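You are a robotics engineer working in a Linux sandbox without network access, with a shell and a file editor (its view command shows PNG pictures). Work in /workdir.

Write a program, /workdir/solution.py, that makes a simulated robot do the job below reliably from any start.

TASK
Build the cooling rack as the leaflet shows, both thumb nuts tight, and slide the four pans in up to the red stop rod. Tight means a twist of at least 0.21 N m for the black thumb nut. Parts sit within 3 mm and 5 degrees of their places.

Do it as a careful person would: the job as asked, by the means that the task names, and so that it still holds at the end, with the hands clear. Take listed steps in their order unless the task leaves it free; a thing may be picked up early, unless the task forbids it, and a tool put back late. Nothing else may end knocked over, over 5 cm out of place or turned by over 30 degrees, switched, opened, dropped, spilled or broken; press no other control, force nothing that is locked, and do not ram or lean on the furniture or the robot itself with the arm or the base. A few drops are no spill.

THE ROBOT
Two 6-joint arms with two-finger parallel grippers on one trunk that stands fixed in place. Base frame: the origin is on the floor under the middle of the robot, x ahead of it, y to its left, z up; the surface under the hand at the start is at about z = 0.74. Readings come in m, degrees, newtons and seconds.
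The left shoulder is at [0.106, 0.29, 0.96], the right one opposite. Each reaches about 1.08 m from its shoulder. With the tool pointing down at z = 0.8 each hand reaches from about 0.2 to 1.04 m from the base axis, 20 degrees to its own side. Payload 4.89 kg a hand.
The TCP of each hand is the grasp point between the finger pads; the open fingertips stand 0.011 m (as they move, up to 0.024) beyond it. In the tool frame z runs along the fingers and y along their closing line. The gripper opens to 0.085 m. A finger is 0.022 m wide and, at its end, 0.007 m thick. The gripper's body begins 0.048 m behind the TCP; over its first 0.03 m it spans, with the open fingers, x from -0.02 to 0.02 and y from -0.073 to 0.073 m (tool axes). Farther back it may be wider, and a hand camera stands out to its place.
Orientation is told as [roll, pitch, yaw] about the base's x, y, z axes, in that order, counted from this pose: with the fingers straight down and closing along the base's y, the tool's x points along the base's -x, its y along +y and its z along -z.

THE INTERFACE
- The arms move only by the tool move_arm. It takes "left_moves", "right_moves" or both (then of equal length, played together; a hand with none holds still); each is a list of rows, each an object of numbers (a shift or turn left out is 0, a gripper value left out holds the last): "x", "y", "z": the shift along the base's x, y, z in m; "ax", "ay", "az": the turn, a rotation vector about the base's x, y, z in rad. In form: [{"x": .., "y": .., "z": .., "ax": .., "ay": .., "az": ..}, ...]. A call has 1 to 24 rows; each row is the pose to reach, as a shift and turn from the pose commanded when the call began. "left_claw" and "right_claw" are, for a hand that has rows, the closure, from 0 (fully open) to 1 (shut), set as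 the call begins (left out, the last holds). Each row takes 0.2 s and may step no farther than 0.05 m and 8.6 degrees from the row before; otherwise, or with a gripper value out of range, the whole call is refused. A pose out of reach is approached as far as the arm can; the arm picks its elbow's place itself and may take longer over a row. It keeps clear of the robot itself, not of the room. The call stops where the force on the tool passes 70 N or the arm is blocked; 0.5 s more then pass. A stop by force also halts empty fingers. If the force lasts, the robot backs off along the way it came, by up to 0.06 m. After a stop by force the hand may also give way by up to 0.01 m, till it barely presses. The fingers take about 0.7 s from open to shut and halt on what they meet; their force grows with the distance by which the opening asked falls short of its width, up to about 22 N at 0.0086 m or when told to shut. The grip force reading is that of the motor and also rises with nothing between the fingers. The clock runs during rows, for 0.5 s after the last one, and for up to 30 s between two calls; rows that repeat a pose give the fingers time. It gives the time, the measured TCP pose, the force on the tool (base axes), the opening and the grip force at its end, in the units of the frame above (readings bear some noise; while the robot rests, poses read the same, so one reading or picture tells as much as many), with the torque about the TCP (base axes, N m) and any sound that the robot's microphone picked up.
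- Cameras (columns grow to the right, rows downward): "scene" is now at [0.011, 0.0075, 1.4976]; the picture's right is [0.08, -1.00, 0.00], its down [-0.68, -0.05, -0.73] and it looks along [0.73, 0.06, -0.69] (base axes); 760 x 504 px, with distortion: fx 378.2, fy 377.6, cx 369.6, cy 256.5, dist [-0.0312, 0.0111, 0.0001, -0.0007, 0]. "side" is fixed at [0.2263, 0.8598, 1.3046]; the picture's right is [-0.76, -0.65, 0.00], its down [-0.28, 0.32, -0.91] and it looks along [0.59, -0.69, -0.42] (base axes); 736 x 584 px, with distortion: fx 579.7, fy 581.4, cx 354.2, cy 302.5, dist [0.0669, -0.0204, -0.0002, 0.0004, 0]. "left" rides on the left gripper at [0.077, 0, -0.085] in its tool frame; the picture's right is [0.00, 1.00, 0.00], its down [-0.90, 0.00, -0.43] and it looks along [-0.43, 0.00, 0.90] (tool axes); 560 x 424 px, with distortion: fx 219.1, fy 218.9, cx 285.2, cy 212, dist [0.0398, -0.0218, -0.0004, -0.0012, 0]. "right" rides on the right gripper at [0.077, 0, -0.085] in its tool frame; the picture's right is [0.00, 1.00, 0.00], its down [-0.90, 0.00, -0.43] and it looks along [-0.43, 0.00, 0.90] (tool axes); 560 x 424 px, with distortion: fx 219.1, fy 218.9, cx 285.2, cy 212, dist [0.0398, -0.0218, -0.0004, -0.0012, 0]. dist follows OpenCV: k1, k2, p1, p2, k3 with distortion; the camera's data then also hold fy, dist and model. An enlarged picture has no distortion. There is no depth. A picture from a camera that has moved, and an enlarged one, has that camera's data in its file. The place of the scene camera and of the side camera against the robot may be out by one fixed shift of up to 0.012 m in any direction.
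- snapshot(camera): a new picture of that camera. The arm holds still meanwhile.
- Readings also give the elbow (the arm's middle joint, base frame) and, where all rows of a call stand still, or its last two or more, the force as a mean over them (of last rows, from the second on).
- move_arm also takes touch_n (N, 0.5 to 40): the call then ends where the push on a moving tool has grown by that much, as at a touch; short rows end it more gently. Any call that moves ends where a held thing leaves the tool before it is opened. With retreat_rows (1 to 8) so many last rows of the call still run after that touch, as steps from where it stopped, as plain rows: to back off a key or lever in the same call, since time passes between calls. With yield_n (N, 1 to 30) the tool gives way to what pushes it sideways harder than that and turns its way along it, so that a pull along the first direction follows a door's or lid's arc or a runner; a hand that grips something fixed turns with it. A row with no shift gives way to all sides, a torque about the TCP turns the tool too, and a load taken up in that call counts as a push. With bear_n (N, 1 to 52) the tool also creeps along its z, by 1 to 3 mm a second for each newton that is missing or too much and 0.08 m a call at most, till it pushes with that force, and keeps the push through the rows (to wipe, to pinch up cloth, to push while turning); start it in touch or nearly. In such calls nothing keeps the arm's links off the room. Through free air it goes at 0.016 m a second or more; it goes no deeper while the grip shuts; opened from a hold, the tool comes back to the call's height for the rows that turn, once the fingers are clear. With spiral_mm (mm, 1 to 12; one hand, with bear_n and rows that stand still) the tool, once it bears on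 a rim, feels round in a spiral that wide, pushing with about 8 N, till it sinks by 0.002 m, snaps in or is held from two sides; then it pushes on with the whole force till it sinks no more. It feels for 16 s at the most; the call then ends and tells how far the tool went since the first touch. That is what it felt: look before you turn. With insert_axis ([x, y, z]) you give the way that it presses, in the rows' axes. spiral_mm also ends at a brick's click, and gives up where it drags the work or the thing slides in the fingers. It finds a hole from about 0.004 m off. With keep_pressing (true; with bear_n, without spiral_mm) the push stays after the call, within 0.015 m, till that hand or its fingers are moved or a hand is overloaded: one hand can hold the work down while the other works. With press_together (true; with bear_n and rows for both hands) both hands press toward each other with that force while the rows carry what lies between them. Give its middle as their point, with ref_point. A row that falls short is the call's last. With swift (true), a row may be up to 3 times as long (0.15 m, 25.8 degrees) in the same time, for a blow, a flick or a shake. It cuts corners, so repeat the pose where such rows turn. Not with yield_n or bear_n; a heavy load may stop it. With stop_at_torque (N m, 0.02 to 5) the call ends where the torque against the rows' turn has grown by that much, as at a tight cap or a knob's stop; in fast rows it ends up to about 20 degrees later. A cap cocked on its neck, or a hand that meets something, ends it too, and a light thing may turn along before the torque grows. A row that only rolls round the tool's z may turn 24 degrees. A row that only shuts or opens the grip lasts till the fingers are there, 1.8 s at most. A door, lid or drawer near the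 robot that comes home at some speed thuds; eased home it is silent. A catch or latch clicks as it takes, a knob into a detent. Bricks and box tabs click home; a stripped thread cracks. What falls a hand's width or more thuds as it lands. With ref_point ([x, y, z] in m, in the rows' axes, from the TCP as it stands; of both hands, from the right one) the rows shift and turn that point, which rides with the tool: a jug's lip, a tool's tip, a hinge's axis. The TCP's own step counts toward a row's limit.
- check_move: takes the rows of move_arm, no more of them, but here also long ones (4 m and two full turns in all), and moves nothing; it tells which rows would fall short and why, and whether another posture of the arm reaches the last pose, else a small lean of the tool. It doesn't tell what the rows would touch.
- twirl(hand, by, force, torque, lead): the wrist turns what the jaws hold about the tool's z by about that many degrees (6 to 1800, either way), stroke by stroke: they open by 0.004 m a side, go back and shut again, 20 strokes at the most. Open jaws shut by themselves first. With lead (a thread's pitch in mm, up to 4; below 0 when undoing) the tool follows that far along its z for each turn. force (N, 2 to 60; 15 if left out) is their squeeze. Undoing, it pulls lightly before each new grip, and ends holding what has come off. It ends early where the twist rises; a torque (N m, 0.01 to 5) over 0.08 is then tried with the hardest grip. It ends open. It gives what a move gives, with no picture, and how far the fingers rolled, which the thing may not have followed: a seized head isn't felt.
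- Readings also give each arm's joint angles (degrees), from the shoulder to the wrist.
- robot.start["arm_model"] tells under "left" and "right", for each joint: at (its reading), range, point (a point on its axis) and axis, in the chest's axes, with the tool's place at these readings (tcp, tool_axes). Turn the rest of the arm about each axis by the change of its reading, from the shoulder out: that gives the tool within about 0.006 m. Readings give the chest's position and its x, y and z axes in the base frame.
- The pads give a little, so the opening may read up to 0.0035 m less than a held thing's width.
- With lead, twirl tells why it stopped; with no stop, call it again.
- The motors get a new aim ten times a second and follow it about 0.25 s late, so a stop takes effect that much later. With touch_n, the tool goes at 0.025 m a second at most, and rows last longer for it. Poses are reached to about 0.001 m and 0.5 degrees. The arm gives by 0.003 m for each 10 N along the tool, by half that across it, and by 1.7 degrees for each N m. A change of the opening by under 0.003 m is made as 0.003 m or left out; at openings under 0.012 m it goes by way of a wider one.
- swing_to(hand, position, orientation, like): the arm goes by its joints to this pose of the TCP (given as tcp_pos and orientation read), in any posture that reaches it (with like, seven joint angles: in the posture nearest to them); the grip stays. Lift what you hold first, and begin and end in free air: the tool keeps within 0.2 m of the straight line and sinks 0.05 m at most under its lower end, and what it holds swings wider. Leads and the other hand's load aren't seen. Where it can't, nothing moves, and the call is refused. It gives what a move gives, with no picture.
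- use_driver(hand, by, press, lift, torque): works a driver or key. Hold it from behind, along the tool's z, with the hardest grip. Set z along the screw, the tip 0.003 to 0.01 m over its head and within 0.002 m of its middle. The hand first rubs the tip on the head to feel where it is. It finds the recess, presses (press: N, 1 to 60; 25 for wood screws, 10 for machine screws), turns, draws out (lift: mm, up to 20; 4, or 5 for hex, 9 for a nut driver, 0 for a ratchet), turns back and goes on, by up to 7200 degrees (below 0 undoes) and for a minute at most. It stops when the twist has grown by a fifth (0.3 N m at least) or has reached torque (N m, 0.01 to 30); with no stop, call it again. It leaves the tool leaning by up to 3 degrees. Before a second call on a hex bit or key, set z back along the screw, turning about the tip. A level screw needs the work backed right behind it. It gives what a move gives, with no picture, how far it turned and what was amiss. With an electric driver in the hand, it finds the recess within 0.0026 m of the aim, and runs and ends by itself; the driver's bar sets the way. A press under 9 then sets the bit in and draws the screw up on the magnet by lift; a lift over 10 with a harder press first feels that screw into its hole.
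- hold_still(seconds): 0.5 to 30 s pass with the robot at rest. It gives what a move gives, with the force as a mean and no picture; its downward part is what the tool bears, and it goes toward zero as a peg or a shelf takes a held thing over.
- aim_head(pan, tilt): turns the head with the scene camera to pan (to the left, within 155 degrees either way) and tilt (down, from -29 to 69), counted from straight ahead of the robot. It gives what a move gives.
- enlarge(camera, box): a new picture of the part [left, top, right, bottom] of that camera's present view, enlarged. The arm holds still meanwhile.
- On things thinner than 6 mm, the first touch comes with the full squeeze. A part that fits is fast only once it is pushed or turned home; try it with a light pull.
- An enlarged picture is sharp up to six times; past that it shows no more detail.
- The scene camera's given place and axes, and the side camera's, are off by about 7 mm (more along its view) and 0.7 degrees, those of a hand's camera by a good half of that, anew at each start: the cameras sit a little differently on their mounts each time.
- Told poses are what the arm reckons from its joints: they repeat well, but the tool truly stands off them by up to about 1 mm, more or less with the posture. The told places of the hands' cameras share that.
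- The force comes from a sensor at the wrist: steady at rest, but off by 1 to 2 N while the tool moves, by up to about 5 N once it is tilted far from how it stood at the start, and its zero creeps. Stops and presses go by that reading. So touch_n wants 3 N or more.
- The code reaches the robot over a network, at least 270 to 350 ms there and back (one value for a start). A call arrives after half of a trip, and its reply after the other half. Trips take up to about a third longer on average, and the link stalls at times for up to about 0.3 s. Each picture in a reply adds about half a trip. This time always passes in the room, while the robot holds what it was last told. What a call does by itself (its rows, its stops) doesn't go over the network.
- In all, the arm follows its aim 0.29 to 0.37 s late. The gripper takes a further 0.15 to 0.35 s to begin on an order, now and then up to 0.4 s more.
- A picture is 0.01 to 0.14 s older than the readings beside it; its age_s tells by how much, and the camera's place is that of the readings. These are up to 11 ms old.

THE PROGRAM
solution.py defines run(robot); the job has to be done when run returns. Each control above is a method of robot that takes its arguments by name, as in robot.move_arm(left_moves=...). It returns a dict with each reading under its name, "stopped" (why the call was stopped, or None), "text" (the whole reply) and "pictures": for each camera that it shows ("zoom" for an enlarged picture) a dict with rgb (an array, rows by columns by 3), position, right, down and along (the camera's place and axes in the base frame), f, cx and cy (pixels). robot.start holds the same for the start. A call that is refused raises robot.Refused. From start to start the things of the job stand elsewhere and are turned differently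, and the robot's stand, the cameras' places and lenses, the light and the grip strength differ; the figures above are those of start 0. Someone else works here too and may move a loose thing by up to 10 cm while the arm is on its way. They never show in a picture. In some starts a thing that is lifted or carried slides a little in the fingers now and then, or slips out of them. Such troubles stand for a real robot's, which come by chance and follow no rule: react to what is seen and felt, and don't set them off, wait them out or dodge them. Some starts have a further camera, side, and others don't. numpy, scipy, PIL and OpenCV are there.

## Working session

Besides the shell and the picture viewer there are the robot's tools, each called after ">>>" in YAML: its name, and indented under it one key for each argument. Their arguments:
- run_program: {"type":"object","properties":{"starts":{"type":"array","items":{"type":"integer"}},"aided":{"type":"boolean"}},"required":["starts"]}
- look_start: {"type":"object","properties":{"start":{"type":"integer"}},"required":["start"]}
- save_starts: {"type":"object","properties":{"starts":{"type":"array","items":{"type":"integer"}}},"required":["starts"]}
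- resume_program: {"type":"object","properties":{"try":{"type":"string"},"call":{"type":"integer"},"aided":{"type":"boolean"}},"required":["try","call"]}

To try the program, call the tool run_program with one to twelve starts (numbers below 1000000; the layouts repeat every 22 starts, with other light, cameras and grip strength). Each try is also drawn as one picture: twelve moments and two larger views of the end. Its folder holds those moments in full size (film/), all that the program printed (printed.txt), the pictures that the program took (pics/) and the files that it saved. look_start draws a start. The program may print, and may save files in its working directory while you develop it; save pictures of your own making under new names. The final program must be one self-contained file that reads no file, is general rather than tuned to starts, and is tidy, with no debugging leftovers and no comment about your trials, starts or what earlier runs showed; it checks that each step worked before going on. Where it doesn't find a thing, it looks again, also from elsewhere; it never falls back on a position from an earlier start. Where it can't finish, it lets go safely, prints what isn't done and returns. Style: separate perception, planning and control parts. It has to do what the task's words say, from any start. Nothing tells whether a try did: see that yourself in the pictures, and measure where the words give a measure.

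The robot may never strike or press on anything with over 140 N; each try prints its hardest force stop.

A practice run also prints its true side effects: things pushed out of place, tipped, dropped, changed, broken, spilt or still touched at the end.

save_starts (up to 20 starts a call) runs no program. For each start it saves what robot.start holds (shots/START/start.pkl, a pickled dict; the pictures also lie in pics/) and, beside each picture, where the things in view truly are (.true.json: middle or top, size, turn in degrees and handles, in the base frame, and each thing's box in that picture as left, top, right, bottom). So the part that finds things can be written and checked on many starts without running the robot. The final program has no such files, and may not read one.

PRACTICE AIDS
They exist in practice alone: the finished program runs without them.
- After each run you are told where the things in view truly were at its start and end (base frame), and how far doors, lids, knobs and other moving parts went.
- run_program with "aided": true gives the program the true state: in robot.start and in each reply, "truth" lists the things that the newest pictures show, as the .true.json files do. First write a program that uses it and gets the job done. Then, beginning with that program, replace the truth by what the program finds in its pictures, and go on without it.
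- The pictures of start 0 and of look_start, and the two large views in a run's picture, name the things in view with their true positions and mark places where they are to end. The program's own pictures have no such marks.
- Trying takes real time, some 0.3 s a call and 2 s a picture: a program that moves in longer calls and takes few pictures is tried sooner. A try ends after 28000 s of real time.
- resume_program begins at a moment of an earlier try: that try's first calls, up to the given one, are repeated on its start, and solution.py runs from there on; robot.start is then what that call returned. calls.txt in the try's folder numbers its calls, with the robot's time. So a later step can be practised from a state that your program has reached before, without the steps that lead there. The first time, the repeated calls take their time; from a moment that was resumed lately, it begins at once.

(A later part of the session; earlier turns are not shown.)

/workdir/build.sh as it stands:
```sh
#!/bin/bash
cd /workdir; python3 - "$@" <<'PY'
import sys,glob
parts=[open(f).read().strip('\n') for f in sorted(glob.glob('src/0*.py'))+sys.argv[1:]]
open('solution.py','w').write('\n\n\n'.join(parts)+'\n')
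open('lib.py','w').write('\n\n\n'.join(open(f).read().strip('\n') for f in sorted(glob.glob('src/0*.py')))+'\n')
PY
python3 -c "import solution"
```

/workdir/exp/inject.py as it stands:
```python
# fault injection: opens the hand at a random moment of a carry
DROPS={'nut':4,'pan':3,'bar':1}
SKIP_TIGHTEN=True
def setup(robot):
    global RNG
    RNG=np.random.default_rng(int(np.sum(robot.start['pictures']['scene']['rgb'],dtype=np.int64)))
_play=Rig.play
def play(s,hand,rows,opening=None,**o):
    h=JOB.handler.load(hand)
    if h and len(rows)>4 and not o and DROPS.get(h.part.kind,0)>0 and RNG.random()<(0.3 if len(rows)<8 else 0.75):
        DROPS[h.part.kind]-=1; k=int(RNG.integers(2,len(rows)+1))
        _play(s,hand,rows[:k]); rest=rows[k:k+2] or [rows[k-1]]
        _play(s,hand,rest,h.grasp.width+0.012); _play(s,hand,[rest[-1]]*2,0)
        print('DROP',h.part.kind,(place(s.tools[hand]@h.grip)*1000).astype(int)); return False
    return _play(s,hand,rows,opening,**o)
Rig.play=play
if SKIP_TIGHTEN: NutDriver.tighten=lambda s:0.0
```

```bash
cd /workdir && cat src/07*
```

```text
# ======================================================================================
# Control, part 2: handling one part
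# ======================================================================================

PARKED = {hand: tool_pose((0.40, 0.76 * SIDE[hand], 1.0)) for hand in HANDS}
HALFWAY = {hand: tool_pose((0.68, 0.3 * SIDE[hand], 1.03), lean=15) for hand in HANDS}
# How high above its seat a part first meets its holes or studs, and how high it comes to rest on them.
ENGAGEMENT = {"frame": (PEG_LENGTH, 0.0), "rod": (PEG_LENGTH, 0.0), "bar": (STUD_TOP - FRAME_TOP, 0.0),
              "nut": (STUD_TOP - FRAME_TOP - BAR_PLATE, THREAD_LENGTH)}
SEATED = (0.0025, 3.0)


class Handler:
    """Takes parts, carries them and seats them, looking and feeling at each stage."""

    def __init__(self, world, rig, planner):
        self.world, self.rig, self.planner = world, rig, planner
        self.hold = None

    # ---- moving ----

    def load(self, hand):
        return self.hold if self.hold and self.hold.hand == hand else None

    def move(self, hand, poses, pace, opening=None, **options):
        """Moves through the poses, minding the load; tells whether the hand arrived."""
        arrived = self.rig.move(hand, poses, pace, opening, **options)
        if self.hold:
            holder, part, grip, grasp = self.hold[:4]
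            part.pose = self.rig.tools[holder] @ grip if holder == hand else part.pose
            if self.rig.width(holder) < 0.45 * grasp.width:
                try:
                    self.let_go(holder, grasp.opening)
                finally:
                    self.world.lose(part, *self.landings(part))
                raise Setback(f"the {part.kind} slipped out of the fingers")
        return arrived

    def landings(self, part):
        """Where a part that has slipped may have come down in the rack or in the holder."""
        world = self.world
        places = [world.base.pose @ seat.pose for seat in SEATS if seat.kind == part.kind]
        places += [world.holder.pose @ slot for slot in HOLDER_SLOTS.get(part.kind, [])]
        falls = [part.pose[2, 3] - pose[2, 3] - THREAD_LENGTH * (part.kind == "nut")
                 for pose in places if gap(pose, part.pose)[0] < 0.09]
        return [shift(z=-fall) @ part.pose for fall in sorted(falls) if fall > -0.005][:1]

    def travel(self, hand, goal, opening=None):
        hold, start = self.load(hand), self.rig.tools[hand]
        find = partial(self.planner.route, hand, opening=max(self.rig.width(hand), opening or 0), hold=hold)
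        routes = [find(start, goal)]
        if routes[0] is None:
            routes = [find(start, HALFWAY[hand]), find(HALFWAY[hand], goal)]
        if any(route is None for route in routes):
            raise Setback(f"the {hand} hand has no clear way")
        if not self.move(hand, np.concatenate(routes)[1:], CARRY if hold else TRAVEL, opening):
            raise Setback(f"the {hand} hand was stopped on its way")

    def can_travel(self, hand, goal):
        return self.planner.route(hand, self.rig.tools[hand], goal, self.rig.width(hand)) is not None and (
            self.planner.clearance(hand, goal[None], self.rig.width(hand))[0] > 2 * self.planner.MARGIN)

    def park(self, hand):
        if not close(self.rig.tools[hand], PARKED[hand], 0.02, 10):
            self.travel(hand, PARKED[hand])

    def let_go(self, hand, opening, distance=STAND_OFF):
        if self.load(hand):
            self.hold.part.carrier = self.hold = None
        self.rig.grip(hand, opening)
        self.move(hand, [backed(self.rig.tools[hand], distance)], NEAR)

    # ---- looking ----

    def locate(self, hand, part, guess):
        """Where a part that is not in this hand stands, by the hand's camera; None if it is not near the guess."""
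        view = self.rig.look(hand, extent(part.shape, guess))
        about = shift(*apply(guess, part.shape.bounds.mean(axis=0)))
        poses = [guess, guess @ RESTS["nut"][1][0]] if part.kind == "nut" else [guess]
        doubts = [((0.003, 0.003, 0.0007), (0.3, 0.3, 1.5)), ((0.005, 0.005, 0.003), (2, 2, 4)), ((0.005, 0.005, 0.004), (7, 7, 7))]
        guesses = [(pose, freedom(pose, *doubt, about)) for doubt in doubts for pose in poses]
        fit = fit_likeliest(view, part.shape, guesses, self.world.obstacles(part))
        return fit.pose if fit.share >= CLOSE_SHARE else None

    def regard(self, *other_poses):
        """Measures how the part sits in the fingers; gives the view, which also shows the part's other poses.

        One picture tells distance poorly. So the first, taken before the part has moved, serves as the yardstick.
        """
        hand, part, grip, _, _, bias = self.hold
        view = self.rig.look(hand, extent(part.shape, part.pose, *other_poses), 0.025)
        tool = self.rig.tool_in(view)
        fit = fit_in_hand(view, part.shape, tool, grip if bias is None else shift(*bias) @ grip, self.world.obstacles(part))
        if fit.share < GOOD_SHARE:
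            raise Setback(f"the {part.kind} is not seen in the fingers as it should be")
        seen = inverse(tool) @ fit.pose
        if bias is None:
            middle = part.shape.points.mean(axis=0)
            ray = unit(apply(seen, middle) - CAMERA_PLACE)
            bias = ray * np.clip(ray @ (apply(seen, middle) - apply(grip, middle)), -0.004, 0.004)
        self.hold = self.hold._replace(grip=shift(*-bias) @ seen, bias=bias)
        part.pose = tool @ self.hold.grip
        return view

    def rack_in(self, view):
        """The rack's pose as this very view shows it, so that the camera's own error cancels."""
        world, shape = self.world, Shape().include(self.world.base.shape, np.eye(4))
        frames = [part for part in world.riders(world.base) if part.kind == "frame"]
        for frame in frames:
            shape.include(frame.shape, frame.slot)
        spread = freedom(world.base.pose, (0.0008, 0.0008, 0.0004), (0.12, 0.12, 0.2))
        fit = fit_pose(view, shape, world.base.pose, spread, world.obstacles(world.base, *frames))
        if fit.share < 0.4 and fit.count >= 100:
            raise Setback("the rack is no longer where it was seen")
        return fit.pose if fit.share >= 0.5 and fit.count >= 30 else world.base.pose

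    def misfit(self, hand, part, slot):
        """The step from a part's slot in the rack to where it is seen, from here or else from farther off."""
        guess = self.world.base.pose @ slot
        lookouts = [look_pose(apply(guess, part.shape.bounds.mean(axis=0)), 0.28, -SIDE[hand] * heading, lean, 0)
                    for heading, lean in ((10, 50), (35, 55), (25, 35), (-15, 60))]
        for lookout in lookouts if part.kind == "pan" else [None, *lookouts]:
            if lookout is not None:
                if not self.can_travel(hand, lookout):
                    continue
                self.travel(hand, lookout)
            view = self.rig.look(hand, extent(part.shape, guess), 0.03)
            guesses = [(guess, freedom(guess, [shifts] * 3, [turns] * 3)) for shifts, turns in ((0.0007, 0.4), (0.003, 1.5))]
            fit = fit_likeliest(view, part.shape, guesses, self.world.obstacles(part))
            if fit.share >= CLOSE_SHARE:
                part.pose = fit.pose
                return difference(self.rack_in(view) @ slot, fit.pose)
        self.world.lose(part, guess)
        raise Setback(f"the {part.kind} is not seen in its place")

    # ---- taking and passing on ----

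    def take(self, part, stance):
        """Closes a hand on a part that rests somewhere or is in the other hand; gives the new hold."""
        hand, grasp = stance.hand, stance.grasp
        self.planner.failed_grips.append(stance_tool(stance, part.pose))
        for _ in range(3):
            expected = part.pose
            self.travel(hand, backed(stance_tool(stance, expected)), grasp.opening)
            seen = self.locate(hand, part, expected)
            part.pose = expected if seen is None else seen
            if seen is None or not close(seen, expected, 0.03, 25):
                raise Setback(f"the {part.kind} no longer lies as it was seen")
            if close(seen, expected, 0.005, 4):
                break
        tool = stance_tool(stance, part.pose)
        if not self.move(hand, [backed(tool, 0.04), tool], NEAR, touch_n=6):
            nearly = gap(self.rig.tools[hand], tool)[0] < 0.003
            self.move(hand, [backed(self.rig.tools[hand], 0.002 if nearly else STAND_OFF)], NEAR)
            if not nearly:
                raise Setback(f"the fingers met something on their way to the {part.kind}")
        if abs(self.rig.grip(hand, 0) - grasp.width) > min(0.005, 0.55 * grasp.width):
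            self.let_go(hand, grasp.opening)
            raise Setback(f"the fingers did not close on the {part.kind}")
        self.planner.failed_grips.pop()
        return Hold(hand, part, inverse(self.rig.tools[hand]) @ part.pose @ stance.twin, grasp, part.pose)

    def pick_up(self, part, stance):
        self.hold, part.carrier = self.take(part, stance), IN_HAND
        self.regard()
        way_out, tool = stance.station.entry, self.rig.tools[stance.hand]
        self.move(stance.hand, [shift(z=way_out[2] / 2) @ tool, shift(*way_out) @ tool], (0.006, 2))

    def tool_for(self, part_pose, offset=(0, 0, 0)):
        return shift(*offset) @ part_pose @ inverse(self.hold.grip)

    def set_down(self, pose):
        hand, part, _, grasp = self.hold[:4]
        with contextlib.suppress(Setback):
            self.regard()
        self.move(hand, [self.tool_for(pose, 0.02 * Z)], NEAR, touch_n=6)
        self.move(hand, [self.tool_for(pose, -0.001 * Z)], CREEP, touch_n=4)
        if part.kind in HOLDER_SLOTS and self.height_over(pose) > 0.01:
            self.move(hand, [self.tool_for(pose, LIFT)], NEAR)
            raise Setback(f"the {part.kind} does not come to rest")
        self.let_go(hand, grasp.opening)
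        part.pose = pose

    def put_back(self):
        """Leaves the held part where it was taken, or else on a free spot of the table."""
        hand = self.hold.hand
        self.park(OTHER[hand])
        for pose in self.planner.resting_places(self.hold)[:8]:
            above = self.tool_for(pose, LIFT)
            if self.planner.route(hand, self.rig.tools[hand], above, self.rig.width(hand), self.hold) is not None:
                self.travel(hand, above)
                return self.set_down(pose)
        raise Setback(f"no place was found to leave the {self.hold.part.kind}")

    def put_down_here(self):
        """Lowers the held part till something bears it."""
        hand, part, _, grasp = self.hold[:4]
        height = apply(part.pose, part.shape.skin)[:, 2].min() - self.world.table_z
        self.move(hand, [shift(z=-height) @ self.rig.tools[hand]], NEAR, touch_n=5)
        self.let_go(hand, grasp.opening)

    def hand_over(self, taker):
        self.regard()
        giver, self.hold = self.hold, self.take(self.hold.part, taker)._replace(origin=self.hold.origin)
        try:
            self.regard()
        finally:
            self.let_go(giver.hand, giver.grasp.opening)

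    def bring(self, part, seat):
        """Takes a part, by as many legs as it needs, to the entry of its seat; gives its slot in the rack."""
        for _ in range(8):
            plan = self.planner.next_leg(part, self.world.base.pose @ seat.pose, self.hold)
            if plan is None:
                raise Setback(f"no way was found to bring the {part.kind} to its place")
            pick, put, taker = plan[1]
            self.park(OTHER[put.hand])
            if pick:
                self.pick_up(part, pick)
            self.travel(put.hand, self.tool_for(put.station.pose @ put.twin, put.station.entry))
            if put.station.kind == "seat":
                return seat.pose @ put.twin
            if put.station.kind == "table":
                self.set_down(put.station.pose @ put.twin)
            else:
                self.hand_over(taker._replace(twin=inverse(put.twin) @ taker.twin))
        raise Setback(f"the {part.kind} got no nearer to its place")

    # ---- seating ----

    def line_up(self, slot):
        """Brings the held part square to the entry of its slot; gives the slot's pose as seen from there."""
        hand, entry = self.hold.hand, ENTRIES[self.hold.part.kind]
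        for _ in range(4):
            goal = self.rack_in(self.regard(self.world.base.pose @ slot)) @ slot
            if close(self.rig.tools[hand], self.tool_for(goal, entry), 0.004, 2):
                break
            self.travel(hand, self.tool_for(goal, entry))
        return goal

    def height_over(self, goal):
        return (self.rig.measured(self.hold.hand) @ self.hold.grip)[2, 3] - goal[2, 3]

    def lower_in(self, slot):
        """Lowers the held part into its holes or onto its studs, trying a little aside where it stands on their rims."""
        hand, part = self.hold.hand, self.hold.part
        meets, rests = ENGAGEMENT[part.kind]
        for aside in [0 * X, 0 * X, *(0.0008 * spokes(4)), *(0.0016 * spokes(6))]:
            goal = shift(*aside) @ self.line_up(slot)
            bottom = self.tool_for(goal, (rests - 0.003) * Z)
            self.move(hand, [self.tool_for(goal, (meets + 0.004) * Z)], NEAR, touch_n=6)
            self.move(hand, [bottom], (0.0015, 1), touch_n=4)
            if self.height_over(goal) < meets - 0.003 and part.kind != "nut":
                self.move(hand, [shift(z=-0.003) @ bottom], CREEP, touch_n=8 if self.height_over(goal) < 0.002 else 20)
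            if self.height_over(goal) < rests + 0.0025:
                return
            self.move(hand, [shift(z=0.012) @ self.rig.tools[hand]], NEAR)
        raise Setback(f"the {part.kind} does not go in")

    def slide_in(self, slot):
        """Runs the held pan in just above its ledges, sets it down on them and slides it up to the rod."""
        hand = self.hold.hand
        for _ in range(4):
            goal = self.line_up(slot)
            entry = self.tool_for(goal @ shift(*ENTRIES["pan"] @ slot[:3, :3]))
            way = [self.tool_for(goal @ shift(*np.array(offset) @ slot[:3, :3]))
                   for offset in ((-0.14, 0, PAN_FLOAT), (-0.03, 0, PAN_FLOAT), (-0.012, 0, 0.001), (0, 0, 0.0003))]
            if self.move(hand, way[:3], NEAR, touch_n=5):
                self.move(hand, way[3:], CREEP, touch_n=5)
            if gap(self.rig.tools[hand], way[3])[0] < 0.014:
                return
            self.move(hand, [shift(z=entry[2, 3] - self.rig.tools[hand][2, 3]) @ self.rig.tools[hand], entry], NEAR)
        raise Setback("the pan does not go in")

    def nudge(self, hand, part, grasp, miss):
        """Takes a pan in the rack by its wall again and shifts it by what it is off."""
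        tool = part.pose @ grasp.pose
        self.travel(hand, backed(tool), grasp.opening)
        if self.move(hand, [tool], NEAR, touch_n=6):
            self.rig.grip(hand, 0)
            goal = nudged(part.pose, -miss * (1, 1, 0, 0, 0, 1)) @ grasp.pose
            self.move(hand, [shift(-0.006, 0, 0.002) @ goal, goal], CREEP, touch_n=6)
        self.let_go(hand, grasp.opening)

    def install(self, part, seat):
        """Puts a part into the rack and sees that it sits right; a nut is left at the top of its thread."""
        slot = self.bring(part, seat)
        hand, grasp = self.hold.hand, self.hold.grasp
        if part.kind == "pan":
            self.slide_in(slot)
        else:
            self.lower_in(slot)
            slot = slot @ shift(z=ENGAGEMENT[part.kind][1])
        self.let_go(hand, grasp.opening)
        miss = self.misfit(hand, part, slot)
        for _ in range(3 if part.kind == "pan" else 0):
            if np.all(np.abs(miss[:2]) < (0.0009, 0.0015)) or norm(miss[:3]) > 0.02:
                break
            self.nudge(hand, part, grasp, miss)
            miss = self.misfit(hand, part, slot)
        if not close(np.eye(4), nudged(np.eye(4), miss), *SEATED):
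            raise Setback(f"the {part.kind} sits {1000 * norm(miss[:3]):.1f} mm off its place")
        part.carrier, part.slot = self.world.base, slot


class NutDriver:
    """Runs a thumb nut down its stud stroke by stroke, and tightens it by the torque felt at the wrist."""

    AIMED_TWIST, SURE_TWIST = 0.34, 0.27
    BRISK_TURNING = 1500
    STAND_OFF = 0.035

    def __init__(self, handler, nut, seat):
        self.handler, self.rig, self.nut, self.seat = handler, handler.rig, nut, seat
        self.turned = 360 * (THREAD_LENGTH - nut.slot[2, 3] + seat.pose[2, 3]) / THREAD_PITCH
        self.stroke, self.axis, self.heading = None, None, 0.0

    def height(self, turned):
        return max(0.0, THREAD_LENGTH - THREAD_PITCH * turned / 360)

    def tool(self, heading, turned):
        return self.axis @ flat_pose(0, 0, self.height(turned), heading) @ self.stroke.grasp.pose

    def reach_for_nut(self):
        handler, world = self.handler, self.handler.world
        self.axis = world.base.pose @ self.seat.pose
        self.stroke = handler.planner.stroke(self.nut, self.axis)
        if self.stroke is None:
            raise Setback("no hand can turn the nut")
        hand, grasp, first, last = self.stroke
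        handler.park(OTHER[hand])
        self.heading = (first + last) / 2
        handler.travel(hand, backed(self.tool(self.heading, self.turned), self.STAND_OFF), grasp.opening)
        guesses = [self.axis @ shift(z=height) for height in (self.height(self.turned), THREAD_LENGTH, 0)]
        view = self.rig.look(hand, extent(self.nut.shape, *guesses), 0.03)
        spread = freedom(self.axis, (0.001, 0.001, 0.002), (1, 1, 1))
        fit = fit_likeliest(view, self.nut.shape, [(guess, spread) for guess in guesses], world.obstacles(self.nut))
        if fit.share < GOOD_SHARE:
            world.lose(self.nut, guesses[0])
            raise Setback("the nut is not on its stud")
        self.axis = shift(*place(handler.rack_in(view) @ self.seat.pose) - place(self.axis)) @ self.axis
        if not handler.move(hand, [self.tool(self.heading, self.turned)], NEAR, touch_n=6):
            handler.let_go(hand, grasp.opening, self.STAND_OFF)
            raise Setback("the fingers met something on their way to the nut")

    def turn_back(self):
        """Opens and turns back to the start of the stroke."""
        hand, grasp, first, _ = self.stroke
        self.rig.grip(hand, grasp.opening)
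        headings = np.linspace(self.heading, first, 2 + int(abs(first - self.heading) / (16 if grasp.cost else 23)))
        self.rig.play(hand, [self.tool(heading, self.turned) for heading in headings[1:]], swift=True)
        self.heading = first

    def clamp(self):
        if abs(self.rig.grip(self.stroke.hand, 0) - self.stroke.grasp.width) > 0.005:
            raise Setback("the fingers did not close on the nut")

    def turn_on(self, last, step, **options):
        """Turns the nut clockwise to the last heading; tells whether it got there."""
        hand, grasp = self.stroke[:2]
        headings = np.linspace(self.heading, last, 1 + math.ceil((self.heading - last) / step))[1:]
        arrived = self.rig.play(hand, [self.tool(heading, self.turned + self.heading - heading) for heading in headings],
                                **options)
        reached = yaw_of(inverse(self.axis) @ self.rig.tools[hand] @ inverse(grasp.pose))
        turned = self.heading - last if arrived else (self.heading - reached + 20) % 360 - 20
        self.heading, self.turned = self.heading - turned, self.turned + turned
        self.nut.slot = self.seat.pose @ shift(z=self.height(self.turned))
        return arrived

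    def run_down(self):
        """Turns till the nut resists."""
        limit = self.turned + 1.6 * 360 * THREAD_LENGTH / THREAD_PITCH
        while self.turned < limit:
            self.turn_back()
            self.clamp()
            brisk = self.stroke.grasp.cost == 0 and self.turned + self.heading - self.stroke.last <= self.BRISK_TURNING
            if not self.turn_on(self.stroke.last, 20 if brisk else 8, swift=bool(brisk), stop_at_torque=0.13):
                return
        raise Setback("the nut turns without getting tight")

    def idle_twist(self):
        """The torque that the open hand reads."""
        hand, grasp = self.stroke[:2]
        readings = []
        for _ in range(3):
            self.rig.grip(hand, grasp.opening)
            readings.append(self.rig.twist(hand, place(self.axis)))
        return float(np.mean(readings))

    def pull_tight(self):
        """Turns on in small steps till the torque is reached or the fingers slip; gives the most that was felt."""
        self.turn_back()
        idle, twists, most = self.idle_twist(), [0.0, 0.0], 0.0
        self.clamp()
        while self.heading - 3 > self.stroke.last and len(twists) < 26 and most < self.AIMED_TWIST:
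            self.turn_on(self.heading - 3, 3)
            twists.append(self.rig.twist(self.stroke.hand, place(self.axis)) - idle)
            most = max(most, np.mean(twists[-2:]))
            if np.mean(twists[-2:]) < max(most - 0.12, 0.06 if len(twists) > 8 else -1):
                break
        return float(most - max(0.0, self.idle_twist() - idle))

    def tighten(self):
        self.reach_for_nut()
        hand, grasp = self.stroke[:2]
        twist = 0.0
        try:
            for _ in range(8):
                self.run_down()
                twist = self.pull_tight()
                if twist >= self.SURE_TWIST:
                    break
        finally:
            self.handler.let_go(hand, grasp.opening, self.STAND_OFF)
        miss = self.handler.misfit(hand, self.nut, self.seat.pose)
        if twist < self.SURE_TWIST or norm(miss[:3]) > SEATED[0]:
            raise Setback(f"the nut took {twist:.2f} N m and sits {1000 * norm(miss[:3]):.1f} mm off its place")
        self.nut.slot = self.seat.pose
        return twist
```

```bash
cd /workdir && cat src/08*
```

```text
# ======================================================================================
# The job
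# ======================================================================================

class Job:
    """Goes through the leaflet's steps, looking over the table before each."""

    TRIES = 8
    # Heading (toward the robot's middle), lean and roll of the views by which a hand's camera is calibrated.
    CALIBRATION_VIEWS = [(55, 40, 50), (30, 25, 0), (0, 45, 0), (30, 50, -90), (30, 25, -90), (30, 30, -170),
                         (15, 35, -130), (15, 35, -45), (15, 30, 45)]

    def __init__(self, robot):
        self.world, self.rig = World(), Rig(robot)
        self.planner = Planner(self.world, {hand: Arm(hand, robot.start) for hand in HANDS}, self.rig.tools)
        self.handler = Handler(self.world, self.rig, self.planner)
        self.earlier_views, self.fitted, self.done = (), {}, []

    # ---- getting to know the table ----

    def clear_view(self):
        """Draws both hands aside, high over whatever stands on the table."""
        for hand in HANDS:
            poses = [self.rig.tools[hand].copy(), PARKED[hand].copy(), PARKED[hand]]
            poses[0][2, 3] = poses[1][2, 3] = max(poses[0][2, 3], TABLE_HEIGHT + 0.31)
            self.rig.move(hand, poses, TRAVEL, 0.03)

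    def find_table(self):
        for pan, tilt in ((0, 42), (-20, 42), (20, 42), (0, 55)):
            outline = table_outline(self.rig.glance("scene"), self.world.table_z)
            if outline is not None:
                self.world.table_outline = outline
                return
            self.rig.call("aim_head", pan=pan, tilt=tilt)
        raise Setback("the table is not in view")

    def scene_views(self):
        """The two overlapping halves of the table, enlarged."""
        (front, right), (back, left) = self.world.table_outline.min(axis=0), self.world.table_outline.max(axis=0)
        z, overlap = self.world.table_z, 0.62 * (left - right)
        return [self.rig.look("scene", [(x, y, height) for x, height in ((front, z), (back - 0.08, z + 0.27)) for y in ys])
                for ys in ((left - overlap, left), (right, right + overlap))]

    def other_views(self):
        """Views of the table from elsewhere, by the hands."""
        middle = self.world.table_outline.mean(axis=0)
        for hand in HANDS:
            for ahead, aside, lean in ((-0.1, 0.0, 50), (-0.2, 0.35, 25), (0.0, 0.3, 35), (-0.15, 0.05, 25),
                                       (0.08, 0.05, 35), (0.1, 0.4, 45)):
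                target = (middle[0] + ahead, middle[1] + SIDE[hand] * aside, self.world.table_z)
                lookout = look_pose(target, 0.5, bearing(target - self.planner.arms[hand].root), lean, 0)
                if self.handler.can_travel(hand, lookout):
                    self.handler.travel(hand, lookout)
                    yield self.rig.look(hand, [target], 0.3)
            self.handler.park(hand)

    def survey(self, enough, rough=False):
        """Looks over the table, and goes on looking from elsewhere while not `enough` is known."""
        def zoom(camera):
            return None if rough else partial(self.rig.look, camera, margin=0.03)

        for hand in HANDS:
            if not self.handler.load(hand):
                self.handler.park(hand)
        survey = Survey(self.world, self.scene_views(), rough, self.earlier_views, zoom("scene"))
        survey.update()
        if not rough and all(thing.seen for thing in self.world.things):
            self.earlier_views = survey.views
        for view in () if enough() or self.handler.hold else self.other_views():
            Survey(self.world, [view], rough, zoom=zoom(view.camera)).seek_missing()
            if enough():
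                break
        return survey

    def calibrate_scene(self, survey, landmarks):
        world = self.world
        self.rig.mounts["scene"], poses, _ = best_mount(list(landmarks.values()), 0.012, 0.8)
        for thing in world.things:
            world.put(thing, None)
        for thing, pose in zip(landmarks, poses):
            world.put(thing, pose)
        world.table_outline = table_outline(self.rig.lenses["scene"], world.table_z)
        Survey(world, survey.views).seek_missing()

    def calibrate_hand(self, hand):
        """Finds how the hand's camera sits on its mount, from several views of the base; gives the base's pose."""
        base, sightings = self.world.base, []
        guess, spread = base.pose, freedom(base.pose, (0.02, 0.02, 0.005), (0.3, 0.3, 2))
        pose, miss = guess, np.inf
        for heading, lean, roll in self.CALIBRATION_VIEWS:
            lookout = look_pose(place(guess), 0.3, -SIDE[hand] * heading, lean, -SIDE[hand] * roll)
            if len(sightings) < 6 and self.handler.can_travel(hand, lookout):
                self.handler.travel(hand, lookout)
                view = self.rig.look(hand, extent(base.shape, pose), 0.025)
                doubt = freedom(pose, [0.01 / (1 + len(sightings))] * 3, (0.6, 0.6, 1))
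                fit = fit_pose(view, base.shape, pose, doubt, self.world.obstacles(base))
                if fit.share > 0.75:
                    sightings.append((view.told, inverse(view.pose) @ fit.pose))
                    self.rig.mounts[hand], (pose,), miss = best_mount([Landmark(base.shape, guess, spread, sightings)], 0.006, 0.5)
        self.handler.park(hand)
        if len(sightings) < 4 or miss > 0.0008:
            raise Setback(f"the views of the base by the {hand} hand do not agree")
        return pose

    def prepare(self):
        world = self.world
        self.find_table()
        survey = self.survey(lambda: world.base.seen and world.holder.seen, rough=True)
        if not (world.base.seen and world.holder.seen):
            raise Setback("the base and the holder with the frames are not both found")
        landmarks = {thing: survey.landmark(thing) for thing in world.things
                     if thing.pose is not None and thing.kind in ("base", "pan", "bar", "holder")}
        self.calibrate_scene(survey, landmarks)
        left, right = (self.calibrate_hand(hand) for hand in HANDS)
        middle = nudged(left, difference(left, right) / 2)
        pose = flat_pose(*place(middle), yaw_of(middle))
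        rise, world.table_z = pose[2, 3] - BASE_HEIGHT - world.table_z, pose[2, 3] - BASE_HEIGHT
        landmarks = {thing: landmark._replace(guess=shift(z=rise) @ landmark.guess) for thing, landmark in landmarks.items()}
        landmarks[world.base] = landmarks[world.base]._replace(guess=pose, spread=np.zeros((6, 6)))
        self.calibrate_scene(survey, landmarks)

    # ---- building ----

    def install(self, seat):
        """Puts the handiest of the parts that suit the seat into it; gives that part."""
        world, handler = self.world, self.handler

        def found():
            return [part for part in world.spare_parts(seat) if part.seen]

        def trouble(part):
            goal = world.base.pose @ seat.pose
            distance = gap(part.pose, goal)[0]
            return -1 if distance < 0.1 else 3 * distance + (self.planner.next_leg(part, goal) or [np.inf])[0]

        if handler.hold and handler.hold.part.kind not in HOLDER_SLOTS:
            with contextlib.suppress(Setback):
                handler.put_back()
        self.survey(lambda: found() and all(thing.pose is not None for thing in world.parts))
        if not found():
            raise Setback(f"the {seat.name} is not found")
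        part = handler.hold.part if handler.hold else min(found(), key=trouble)
        handler.install(part, seat)
        return part

    def fill(self, seat):
        if seat.name not in self.fitted or self.fitted[seat.name].carrier is not self.world.base:
            self.fitted[seat.name] = self.install(seat)
        if seat.kind == "nut":
            twist = NutDriver(self.handler, self.fitted[seat.name], seat).tighten()
            print(f"The {seat.name} is tight at {twist:.2f} N m.")
        else:
            print(f"The {seat.name} is in place.")

    def persist(self, action, *arguments):
        for tries_left in reversed(range(self.TRIES)):
            try:
                return action(*arguments)
            except Setback as setback:
                if not tries_left:
                    raise
                print(f"Trying again: {setback}.")

    def build(self):
        for seat in SEATS[len(self.done):]:
            self.persist(self.fill, seat)
            self.done.append(seat.name)

    def stand_clear(self):
        for release in (self.handler.put_back, self.handler.put_down_here):
            with contextlib.suppress(Setback):
                if self.handler.hold:
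                    release()
        for hand in HANDS:
            with contextlib.suppress(Setback):
                self.handler.park(hand)

    def perform(self):
        try:
            self.clear_view()
            self.persist(self.prepare)
            self.build()
        except Setback as setback:
            print(f"Giving up: {setback}.")
        finally:
            self.stand_clear()
        left = [seat.name for seat in SEATS if seat.name not in self.done]
        print("Not done: " + ", ".join(left) + "." if left else "The rack is built and the four pans are in.")


def run(robot):
    Job(robot).perform()
```

```bash
cd /workdir && ./build.sh exp/trace.py exp/inject.py
```

```text
(no output)
```

>>> run_program:
  starts: [12,13,14,15,16,17]

```text
start 12: the program ran to its end; ended at 577 s after 226 calls; force stops 0; side effects: cooler nut on the floor; picture: runs/016_start12/film.png
truly, at the start (base frame, m): side frame middle [0.87, 0.365, 0.857], turned -82.0 degrees; side frame middle [0.878, 0.305, 0.857], turned -82.0 degrees; red stop rod middle [0.755, 0.319, 0.838], turned 8.0 degrees; wooden top bar middle [0.664, -0.606, 0.754], turned 102.0 degrees; black bun pan middle [0.691, -0.4, 0.75], turned 178.0 degrees; silver bun pan middle [0.934, -0.36, 0.75], turned -127.0 degrees; black bun pan middle [0.875, 0.17, 0.75], turned 0.0 degrees; silver bun pan middle [0.693, 0.106, 0.75], turned 85.0 degrees; black thumb nut middle [0.797, -0.54, 0.747], turned 156.0 degrees; black thumb nut middle [0.762, -0.268, 0.747], turned -57.0 degrees; wooden frame holder middle [0.839, 0.331, 0.751], turned -82.0 degrees; blue rack base middle [0.87, -0.1, 0.75], turned -90.0 degrees
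truly, at the end (base frame, m): side frame middle [0.86, -0.194, 0.855], turned 90.0 degrees; side frame middle [0.86, -0.006, 0.855], turned -90.0 degrees; red stop rod middle [0.933, -0.1, 0.836], turned -43.0 degrees; wooden top bar middle [0.86, -0.101, 0.959], turned -90.0 degrees; black bun pan middle [0.691, -0.4, 0.75], turned 178.0 degrees; silver bun pan middle [0.934, -0.36, 0.75], turned -127.0 degrees; black bun pan middle [0.875, 0.17, 0.75], turned 0.0 degrees; silver bun pan middle [0.693, 0.106, 0.75], turned 85.0 degrees; black thumb nut middle [0.86, -0.2, 0.966], turned -100.0 degrees; black thumb nut middle [0.259, -0.376, 0.013], turned 28.0 degrees
[105 240s] DROP bar [ 674 -577  979]
[107 243s] Trying again: the bar slipped out of the fingers.
[139 315s] DROP nut [ 739 -200  965]
[141 319s] Trying again: the nut slipped out of the fingers.
[162 368s] The right thumb nut is tight at 0.00 N m.
[169 390s] Trying again: the nut no longer lies as it was seen.
[180 423s] Trying again: the nut no longer lies as it was seen.
[186 445s] Trying again: the nut no longer lies as it was seen.
[191 465s] Trying again: the nut no longer lies as it was seen.
[200 495s] Trying again: the nut no longer lies as it was seen.
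[211 527s] Trying again: the fingers did not close on the nut.
[218 548s] Trying again: the nut no longer lies as it was seen.
[225 572s] Giving up: the nut no longer lies as it was seen.
[226 577s] Not done: left thumb nut, lower black pan, lower silver pan, upper black pan, upper silver pan.
real 642 cpu 138

start 13: the program ran to its end; ended at 610 s after 244 calls; force stops 0; side effects: none; picture: runs/016_start13/film.png
truly, at the start (base frame, m): side frame middle [0.798, 0.435, 0.857], turned -89.0 degrees; side frame middle [0.799, 0.375, 0.857], turned -89.0 degrees; red stop rod middle [0.678, 0.403, 0.838], turned 1.0 degrees; wooden top bar middle [0.743, -0.432, 0.754], turned 8.0 degrees; black bun pan middle [0.676, -0.252, 0.75], turned -85.0 degrees; silver bun pan middle [0.89, -0.287, 0.75], turned -91.0 degrees; black bun pan middle [0.933, 0.202, 0.75], turned -84.0 degrees; silver bun pan middle [0.685, 0.107, 0.75], turned -76.0 degrees; black thumb nut middle [0.768, -0.555, 0.747], turned 92.0 degrees; black thumb nut middle [0.842, -0.541, 0.747], turned -1.0 degrees; wooden frame holder middle [0.763, 0.405, 0.751], turned -89.0 degrees
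truly, at the end (base frame, m): side frame middle [0.86, -0.144, 0.855], turned 90.0 degrees; side frame middle [0.86, 0.044, 0.855], turned -90.0 degrees; red stop rod middle [0.933, -0.05, 0.836], turned -59.0 degrees; wooden top bar middle [0.86, -0.05, 0.959], turned 90.0 degrees; black bun pan middle [0.676, -0.252, 0.75], turned -85.0 degrees; silver bun pan middle [0.89, -0.287, 0.75], turned -91.0 degrees; black bun pan middle [0.933, 0.202, 0.75], turned -84.0 degrees; silver bun pan middle [0.685, 0.107, 0.75], turned -76.0 degrees; black thumb nut middle [0.86, -0.15, 0.966], turned 112.0 degrees; black thumb nut middle [1.234, -0.002, 0.747], turned 139.0 degrees
[105 243s] DROP bar [ 771 -222  979]
[107 247s] Trying again: the bar slipped out of the fingers.
[138 320s] DROP nut [ 860 -198  978]
[140 324s] Trying again: the nut slipped out of the fingers.
[154 356s] DROP nut [ 811 -397  774]
[156 360s] Trying again: the nut slipped out of the fingers.
[162 376s] Trying again: the nut no longer lies as it was seen.
[174 411s] DROP nut [ 783 -483  788]
[176 415s] Trying again: the nut slipped out of the fingers.
[182 429s] Trying again: the nut no longer lies as it was seen.
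[194 463s] DROP nut [ 759 -479  788]
[196 467s] Trying again: the nut slipped out of the fingers.
[227 544s] The right thumb nut is tight at 0.00 N m.
[230 550s] Trying again: no way was found to bring the nut to its place.
[232 550s] Trying again: no way was found to bring the nut to its place.
[234 550s] Trying again: no way was found to bring the nut to its place.
[236 550s] Trying again: no way was found to bring the nut to its place.
[238 550s] Trying again: no way was found to bring the nut to its place.
[240 550s] Trying again: no way was found to bring the nut to its place.
[242 550s] Trying again: no way was found to bring the nut to its place.
[244 550s] Giving up: no way was found to bring the nut to its place.
[244 550s] Not done: left thumb nut, lower black pan, lower silver pan, upper black pan, upper silver pan.
real 681 cpu 147

start 14: the program ran to its end; ended at 488 s after 196 calls; force stops 0; side effects: none; picture: runs/016_start14/film.png
truly, at the start (base frame, m): side frame middle [0.902, 0.446, 0.857], turned -74.0 degrees; side frame middle [0.918, 0.388, 0.857], turned -74.0 degrees; red stop rod middle [0.794, 0.385, 0.838], turned 16.0 degrees; wooden top bar middle [0.918, -0.46, 0.754], turned -171.0 degrees; black bun pan middle [0.707, -0.292, 0.75], turned -87.0 degrees; silver bun pan middle [0.916, -0.276, 0.75], turned -172.0 degrees; black bun pan middle [0.915, 0.229, 0.75], turned 1.0 degrees; silver bun pan middle [0.684, 0.109, 0.75], turned -98.0 degrees; black thumb nut middle [0.735, -0.504, 0.747], turned -70.0 degrees; black thumb nut middle [0.967, -0.523, 0.747], turned 178.0 degrees; wooden frame holder middle [0.876, 0.408, 0.751], turned -74.0 degrees; blue rack base middle [0.87, -0.05,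 0.75], turned -90.0 degrees
truly, at the end (base frame, m): 
[129 300s] DROP nut [ 859 -199  978]
[131 305s] Trying again: the nut slipped out of the fingers.
[150 347s] The right thumb nut is tight at 0.00 N m.
[161 378s] DROP nut [ 799 -259  791]
[163 382s] Trying again: the nut slipped out of the fingers.
[175 414s] DROP nut [ 799 -261  791]
[177 418s] Trying again: the nut slipped out of the fingers.
[184 439s] Trying again: the nut no longer lies as it was seen.
[188 447s] Trying again: no way was found to bring the nut to its place.
[190 447s] Trying again: no way was found to bring the nut to its place.
[192 447s] Trying again: no way was found to bring the nut to its place.
[194 447s] Trying again: no way was found to bring the nut to its place.
[196 447s] Giving up: no way was found to bring the nut to its place.
[196 447s] Not done: left thumb nut, lower black pan, lower silver pan, upper black pan, upper silver pan.
real 550 cpu 107

start 15: the program ran to its end; ended at 488 s after 202 calls; force stops 0; side effects: none; picture: runs/016_start15/film.png
truly, at the start (base frame, m): side frame middle [0.928, 0.361, 0.857], turned -96.0 degrees; side frame middle [0.922, 0.302, 0.857], turned -96.0 degrees; red stop rod middle [0.806, 0.345, 0.838], turned -6.0 degrees; wooden top bar middle [0.859, -0.543, 0.754], turned 3.0 degrees; black bun pan middle [0.686, -0.249, 0.75], turned 105.0 degrees; silver bun pan middle [0.896, -0.349, 0.75], turned -104.0 degrees; black bun pan middle [0.892, 0.148, 0.75], turned -83.0 degrees; silver bun pan middle [0.707, 0.142, 0.75], turned -86.0 degrees; black thumb nut middle [0.773, -0.465, 0.747], turned 124.0 degrees; black thumb nut middle [0.775, -0.61, 0.747], turned -172.0 degrees; blue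 rack base middle [0.87, -0.1, 0.75], turned -90.0 degrees
truly, at the end (base frame, m): side frame middle [0.86, -0.194, 0.855], turned 90.0 degrees; side frame middle [0.86, -0.006, 0.855], turned -90.0 degrees; red stop rod middle [0.933, -0.1, 0.836], turned -28.0 degrees; wooden top bar middle [0.861, -0.101, 0.959], turned 90.0 degrees; black bun pan middle [0.686, -0.249, 0.75], turned 105.0 degrees; silver bun pan middle [0.896, -0.35, 0.75], turned -103.0 degrees; black bun pan middle [0.892, 0.148, 0.75], turned -83.0 degrees; silver bun pan middle [0.707, 0.142, 0.75], turned -86.0 degrees; black thumb nut middle [0.895, -0.237, 0.753], turned -168.0 degrees; black thumb nut middle [0.86, -0.2, 0.966], turned 62.0 degrees
[113 261s] DROP bar [ 791 -480  979]
[115 265s] Trying again: the bar slipped out of the fingers.
[146 336s] DROP nut [ 860 -226  978]
[148 340s] Trying again: the nut slipped out of the fingers.
[162 374s] DROP nut [ 860 -270  847]
[164 378s] Trying again: the nut slipped out of the fingers.
[185 425s] The right thumb nut is tight at 0.00 N m.
[188 430s] Trying again: no way was found to bring the nut to its place.
[190 430s] Trying again: no way was found to bring the nut to its place.
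[192 430s] Trying again: no way was found to bring the nut to its place.
[194 430s] Trying again: no way was found to bring the nut to its place.
[196 430s] Trying again: no way was found to bring the nut to its place.
[198 430s] Trying again: no way was found to bring the nut to its place.
[200 430s] Trying again: no way was found to bring the nut to its place.
[202 430s] Giving up: no way was found to bring the nut to its place.
[202 430s] Not done: left thumb nut, lower black pan, lower silver pan, upper black pan, upper silver pan.
real 552 cpu 103

start 16: the program ran to its end; ended at 296 s after 125 calls; force stops 0; side effects: none; picture: runs/016_start16/film.png
truly, at the start (base frame, m): side frame middle [0.819, 0.359, 0.857], turned -59.0 degrees; side frame middle [0.85, 0.308, 0.857], turned -59.0 degrees; red stop rod middle [0.731, 0.273, 0.838], turned 31.0 degrees; wooden top bar middle [0.787, -0.544, 0.754], turned 1.0 degrees; black bun pan middle [0.763, -0.395, 0.75], turned -95.0 degrees; silver bun pan middle [0.968, -0.418, 0.75], turned -89.0 degrees; black bun pan middle [0.983, 0.096, 0.75], turned -94.0 degrees; silver bun pan middle [0.746, 0.094, 0.75], turned -94.0 degrees; black thumb nut middle [0.794, -0.718, 0.747], turned 39.0 degrees; black thumb nut middle [0.892, -0.6, 0.747], turned 42.0 degrees; wooden frame holder middle [0.804, 0.316, 0.751], turned -59.0 degrees
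truly, at the end (base frame, m): side frame middle [0.91, -0.244, 0.855], turned 90.0 degrees; side frame middle [0.91, -0.056, 0.855], turned -90.0 degrees; red stop rod middle [0.983, -0.15, 0.836], turned -13.0 degrees; wooden top bar middle [0.808, -0.368, 0.763], turned 77.0 degrees; black bun pan middle [0.762, -0.395, 0.75], turned -96.0 degrees; silver bun pan middle [0.968, -0.418, 0.75], turned -89.0 degrees; black bun pan middle [0.983, 0.096, 0.75], turned -94.0 degrees; silver bun pan middle [0.746, 0.094, 0.75], turned -94.0 degrees; black thumb nut middle [0.794, -0.718, 0.747], turned 39.0 degrees; black thumb nut middle [0.892, -0.6, 0.747], turned 42.0 degrees
[107 262s] DROP bar [ 798 -366  979]
[109 266s] Trying again: the bar slipped out of the fingers.
[113 270s] Trying again: no way was found to bring the bar to its place.
[115 270s] Trying again: no way was found to bring the bar to its place.
[117 270s] Trying again: no way was found to bring the bar to its place.
[119 270s] Trying again: no way was found to bring the bar to its place.
[121 270s] Trying again: no way was found to bring the bar to its place.
[123 270s] Trying again: no way was found to bring the bar to its place.
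[125 270s] Giving up: no way was found to bring the bar to its place.
[125 270s] Not done: top bar, right thumb nut, left thumb nut, lower black pan, lower silver pan, upper black pan, upper silver pan.
real 310 cpu 46

start 17: the program ran to its end; ended at 737 s after 325 calls; force stops 0; side effects: none; picture: runs/016_start17/film.png
truly, at the start (base frame, m): side frame middle [0.821, 0.391, 0.857], turned -107.0 degrees; side frame middle [0.803, 0.334, 0.857], turned -107.0 degrees; red stop rod middle [0.697, 0.398, 0.838], turned -17.0 degrees; wooden top bar middle [0.79, -0.508, 0.754], turned 21.0 degrees; black bun pan middle [0.693, -0.292, 0.75], turned -101.0 degrees; silver bun pan middle [0.893, -0.343, 0.75], turned 172.0 degrees; black bun pan middle [0.959, 0.172, 0.75], turned -1.0 degrees; silver bun pan middle [0.685, 0.172, 0.75], turned -87.0 degrees; black thumb nut middle [0.64, -0.532, 0.747], turned 78.0 degrees; black thumb nut middle [0.842, -0.607, 0.747], turned 81.0 degrees; wooden frame holder middle [0.779, 0.373, 0.751], turned -107.0 degrees; blue rack base middle [0.87, -0.1, 0.75], turned -90.0 degrees
truly, at the end (base frame, m): side frame middle [0.86, -0.194, 0.855], turned 90.0 degrees; side frame middle [0.86, -0.006, 0.855], turned -90.0 degrees; red stop rod middle [0.933, -0.1, 0.836], turned -74.0 degrees; wooden top bar middle [0.86, -0.1, 0.959], turned 90.0 degrees; black bun pan middle [0.693, -0.292, 0.75], turned -101.0 degrees; silver bun pan middle [0.893, -0.343, 0.75], turned 172.0 degrees; black bun pan middle [0.959, 0.172, 0.75], turned -1.0 degrees; silver bun pan middle [0.685, 0.172, 0.75], turned -87.0 degrees; black thumb nut middle [0.859, 0.001, 0.96], turned -8.0 degrees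; black thumb nut middle [0.86, -0.2, 0.966], turned -158.0 degrees
[107 261s] DROP bar [ 690 -400  788]
[109 265s] Trying again: the bar slipped out of the fingers.
[139 331s] DROP nut [ 640 -531  775]
[141 335s] Trying again: the nut slipped out of the fingers.
[154 359s] DROP nut [ 726 -428  775]
[156 364s] Trying again: the nut slipped out of the fingers.
[168 391s] DROP nut [ 842 -606  775]
[170 395s] Trying again: the nut slipped out of the fingers.
[182 423s] DROP nut [ 840 -608  775]
[184 427s] Trying again: the nut slipped out of the fingers.
[202 468s] The right thumb nut is tight at 0.00 N m.
[207 485s] Trying again: the nut no longer lies as it was seen.
[224 528s] Trying again: the nut sits 9.9 mm off its place.
[244 565s] Trying again: the nut sits 9.9 mm off its place.
[260 597s] Trying again: the nut sits 10.1 mm off its place.
[276 630s] Trying again: the nut sits 9.8 mm off its place.
[292 664s] Trying again: the nut sits 10.2 mm off its place.
[308 699s] Trying again: the nut sits 9.6 mm off its place.
[324 731s] Giving up: the nut sits 10.1 mm off its place.
[325 737s] Not done: left thumb nut, lower black pan, lower silver pan, upper black pan, upper silver pan.
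real 750 cpu 81
```

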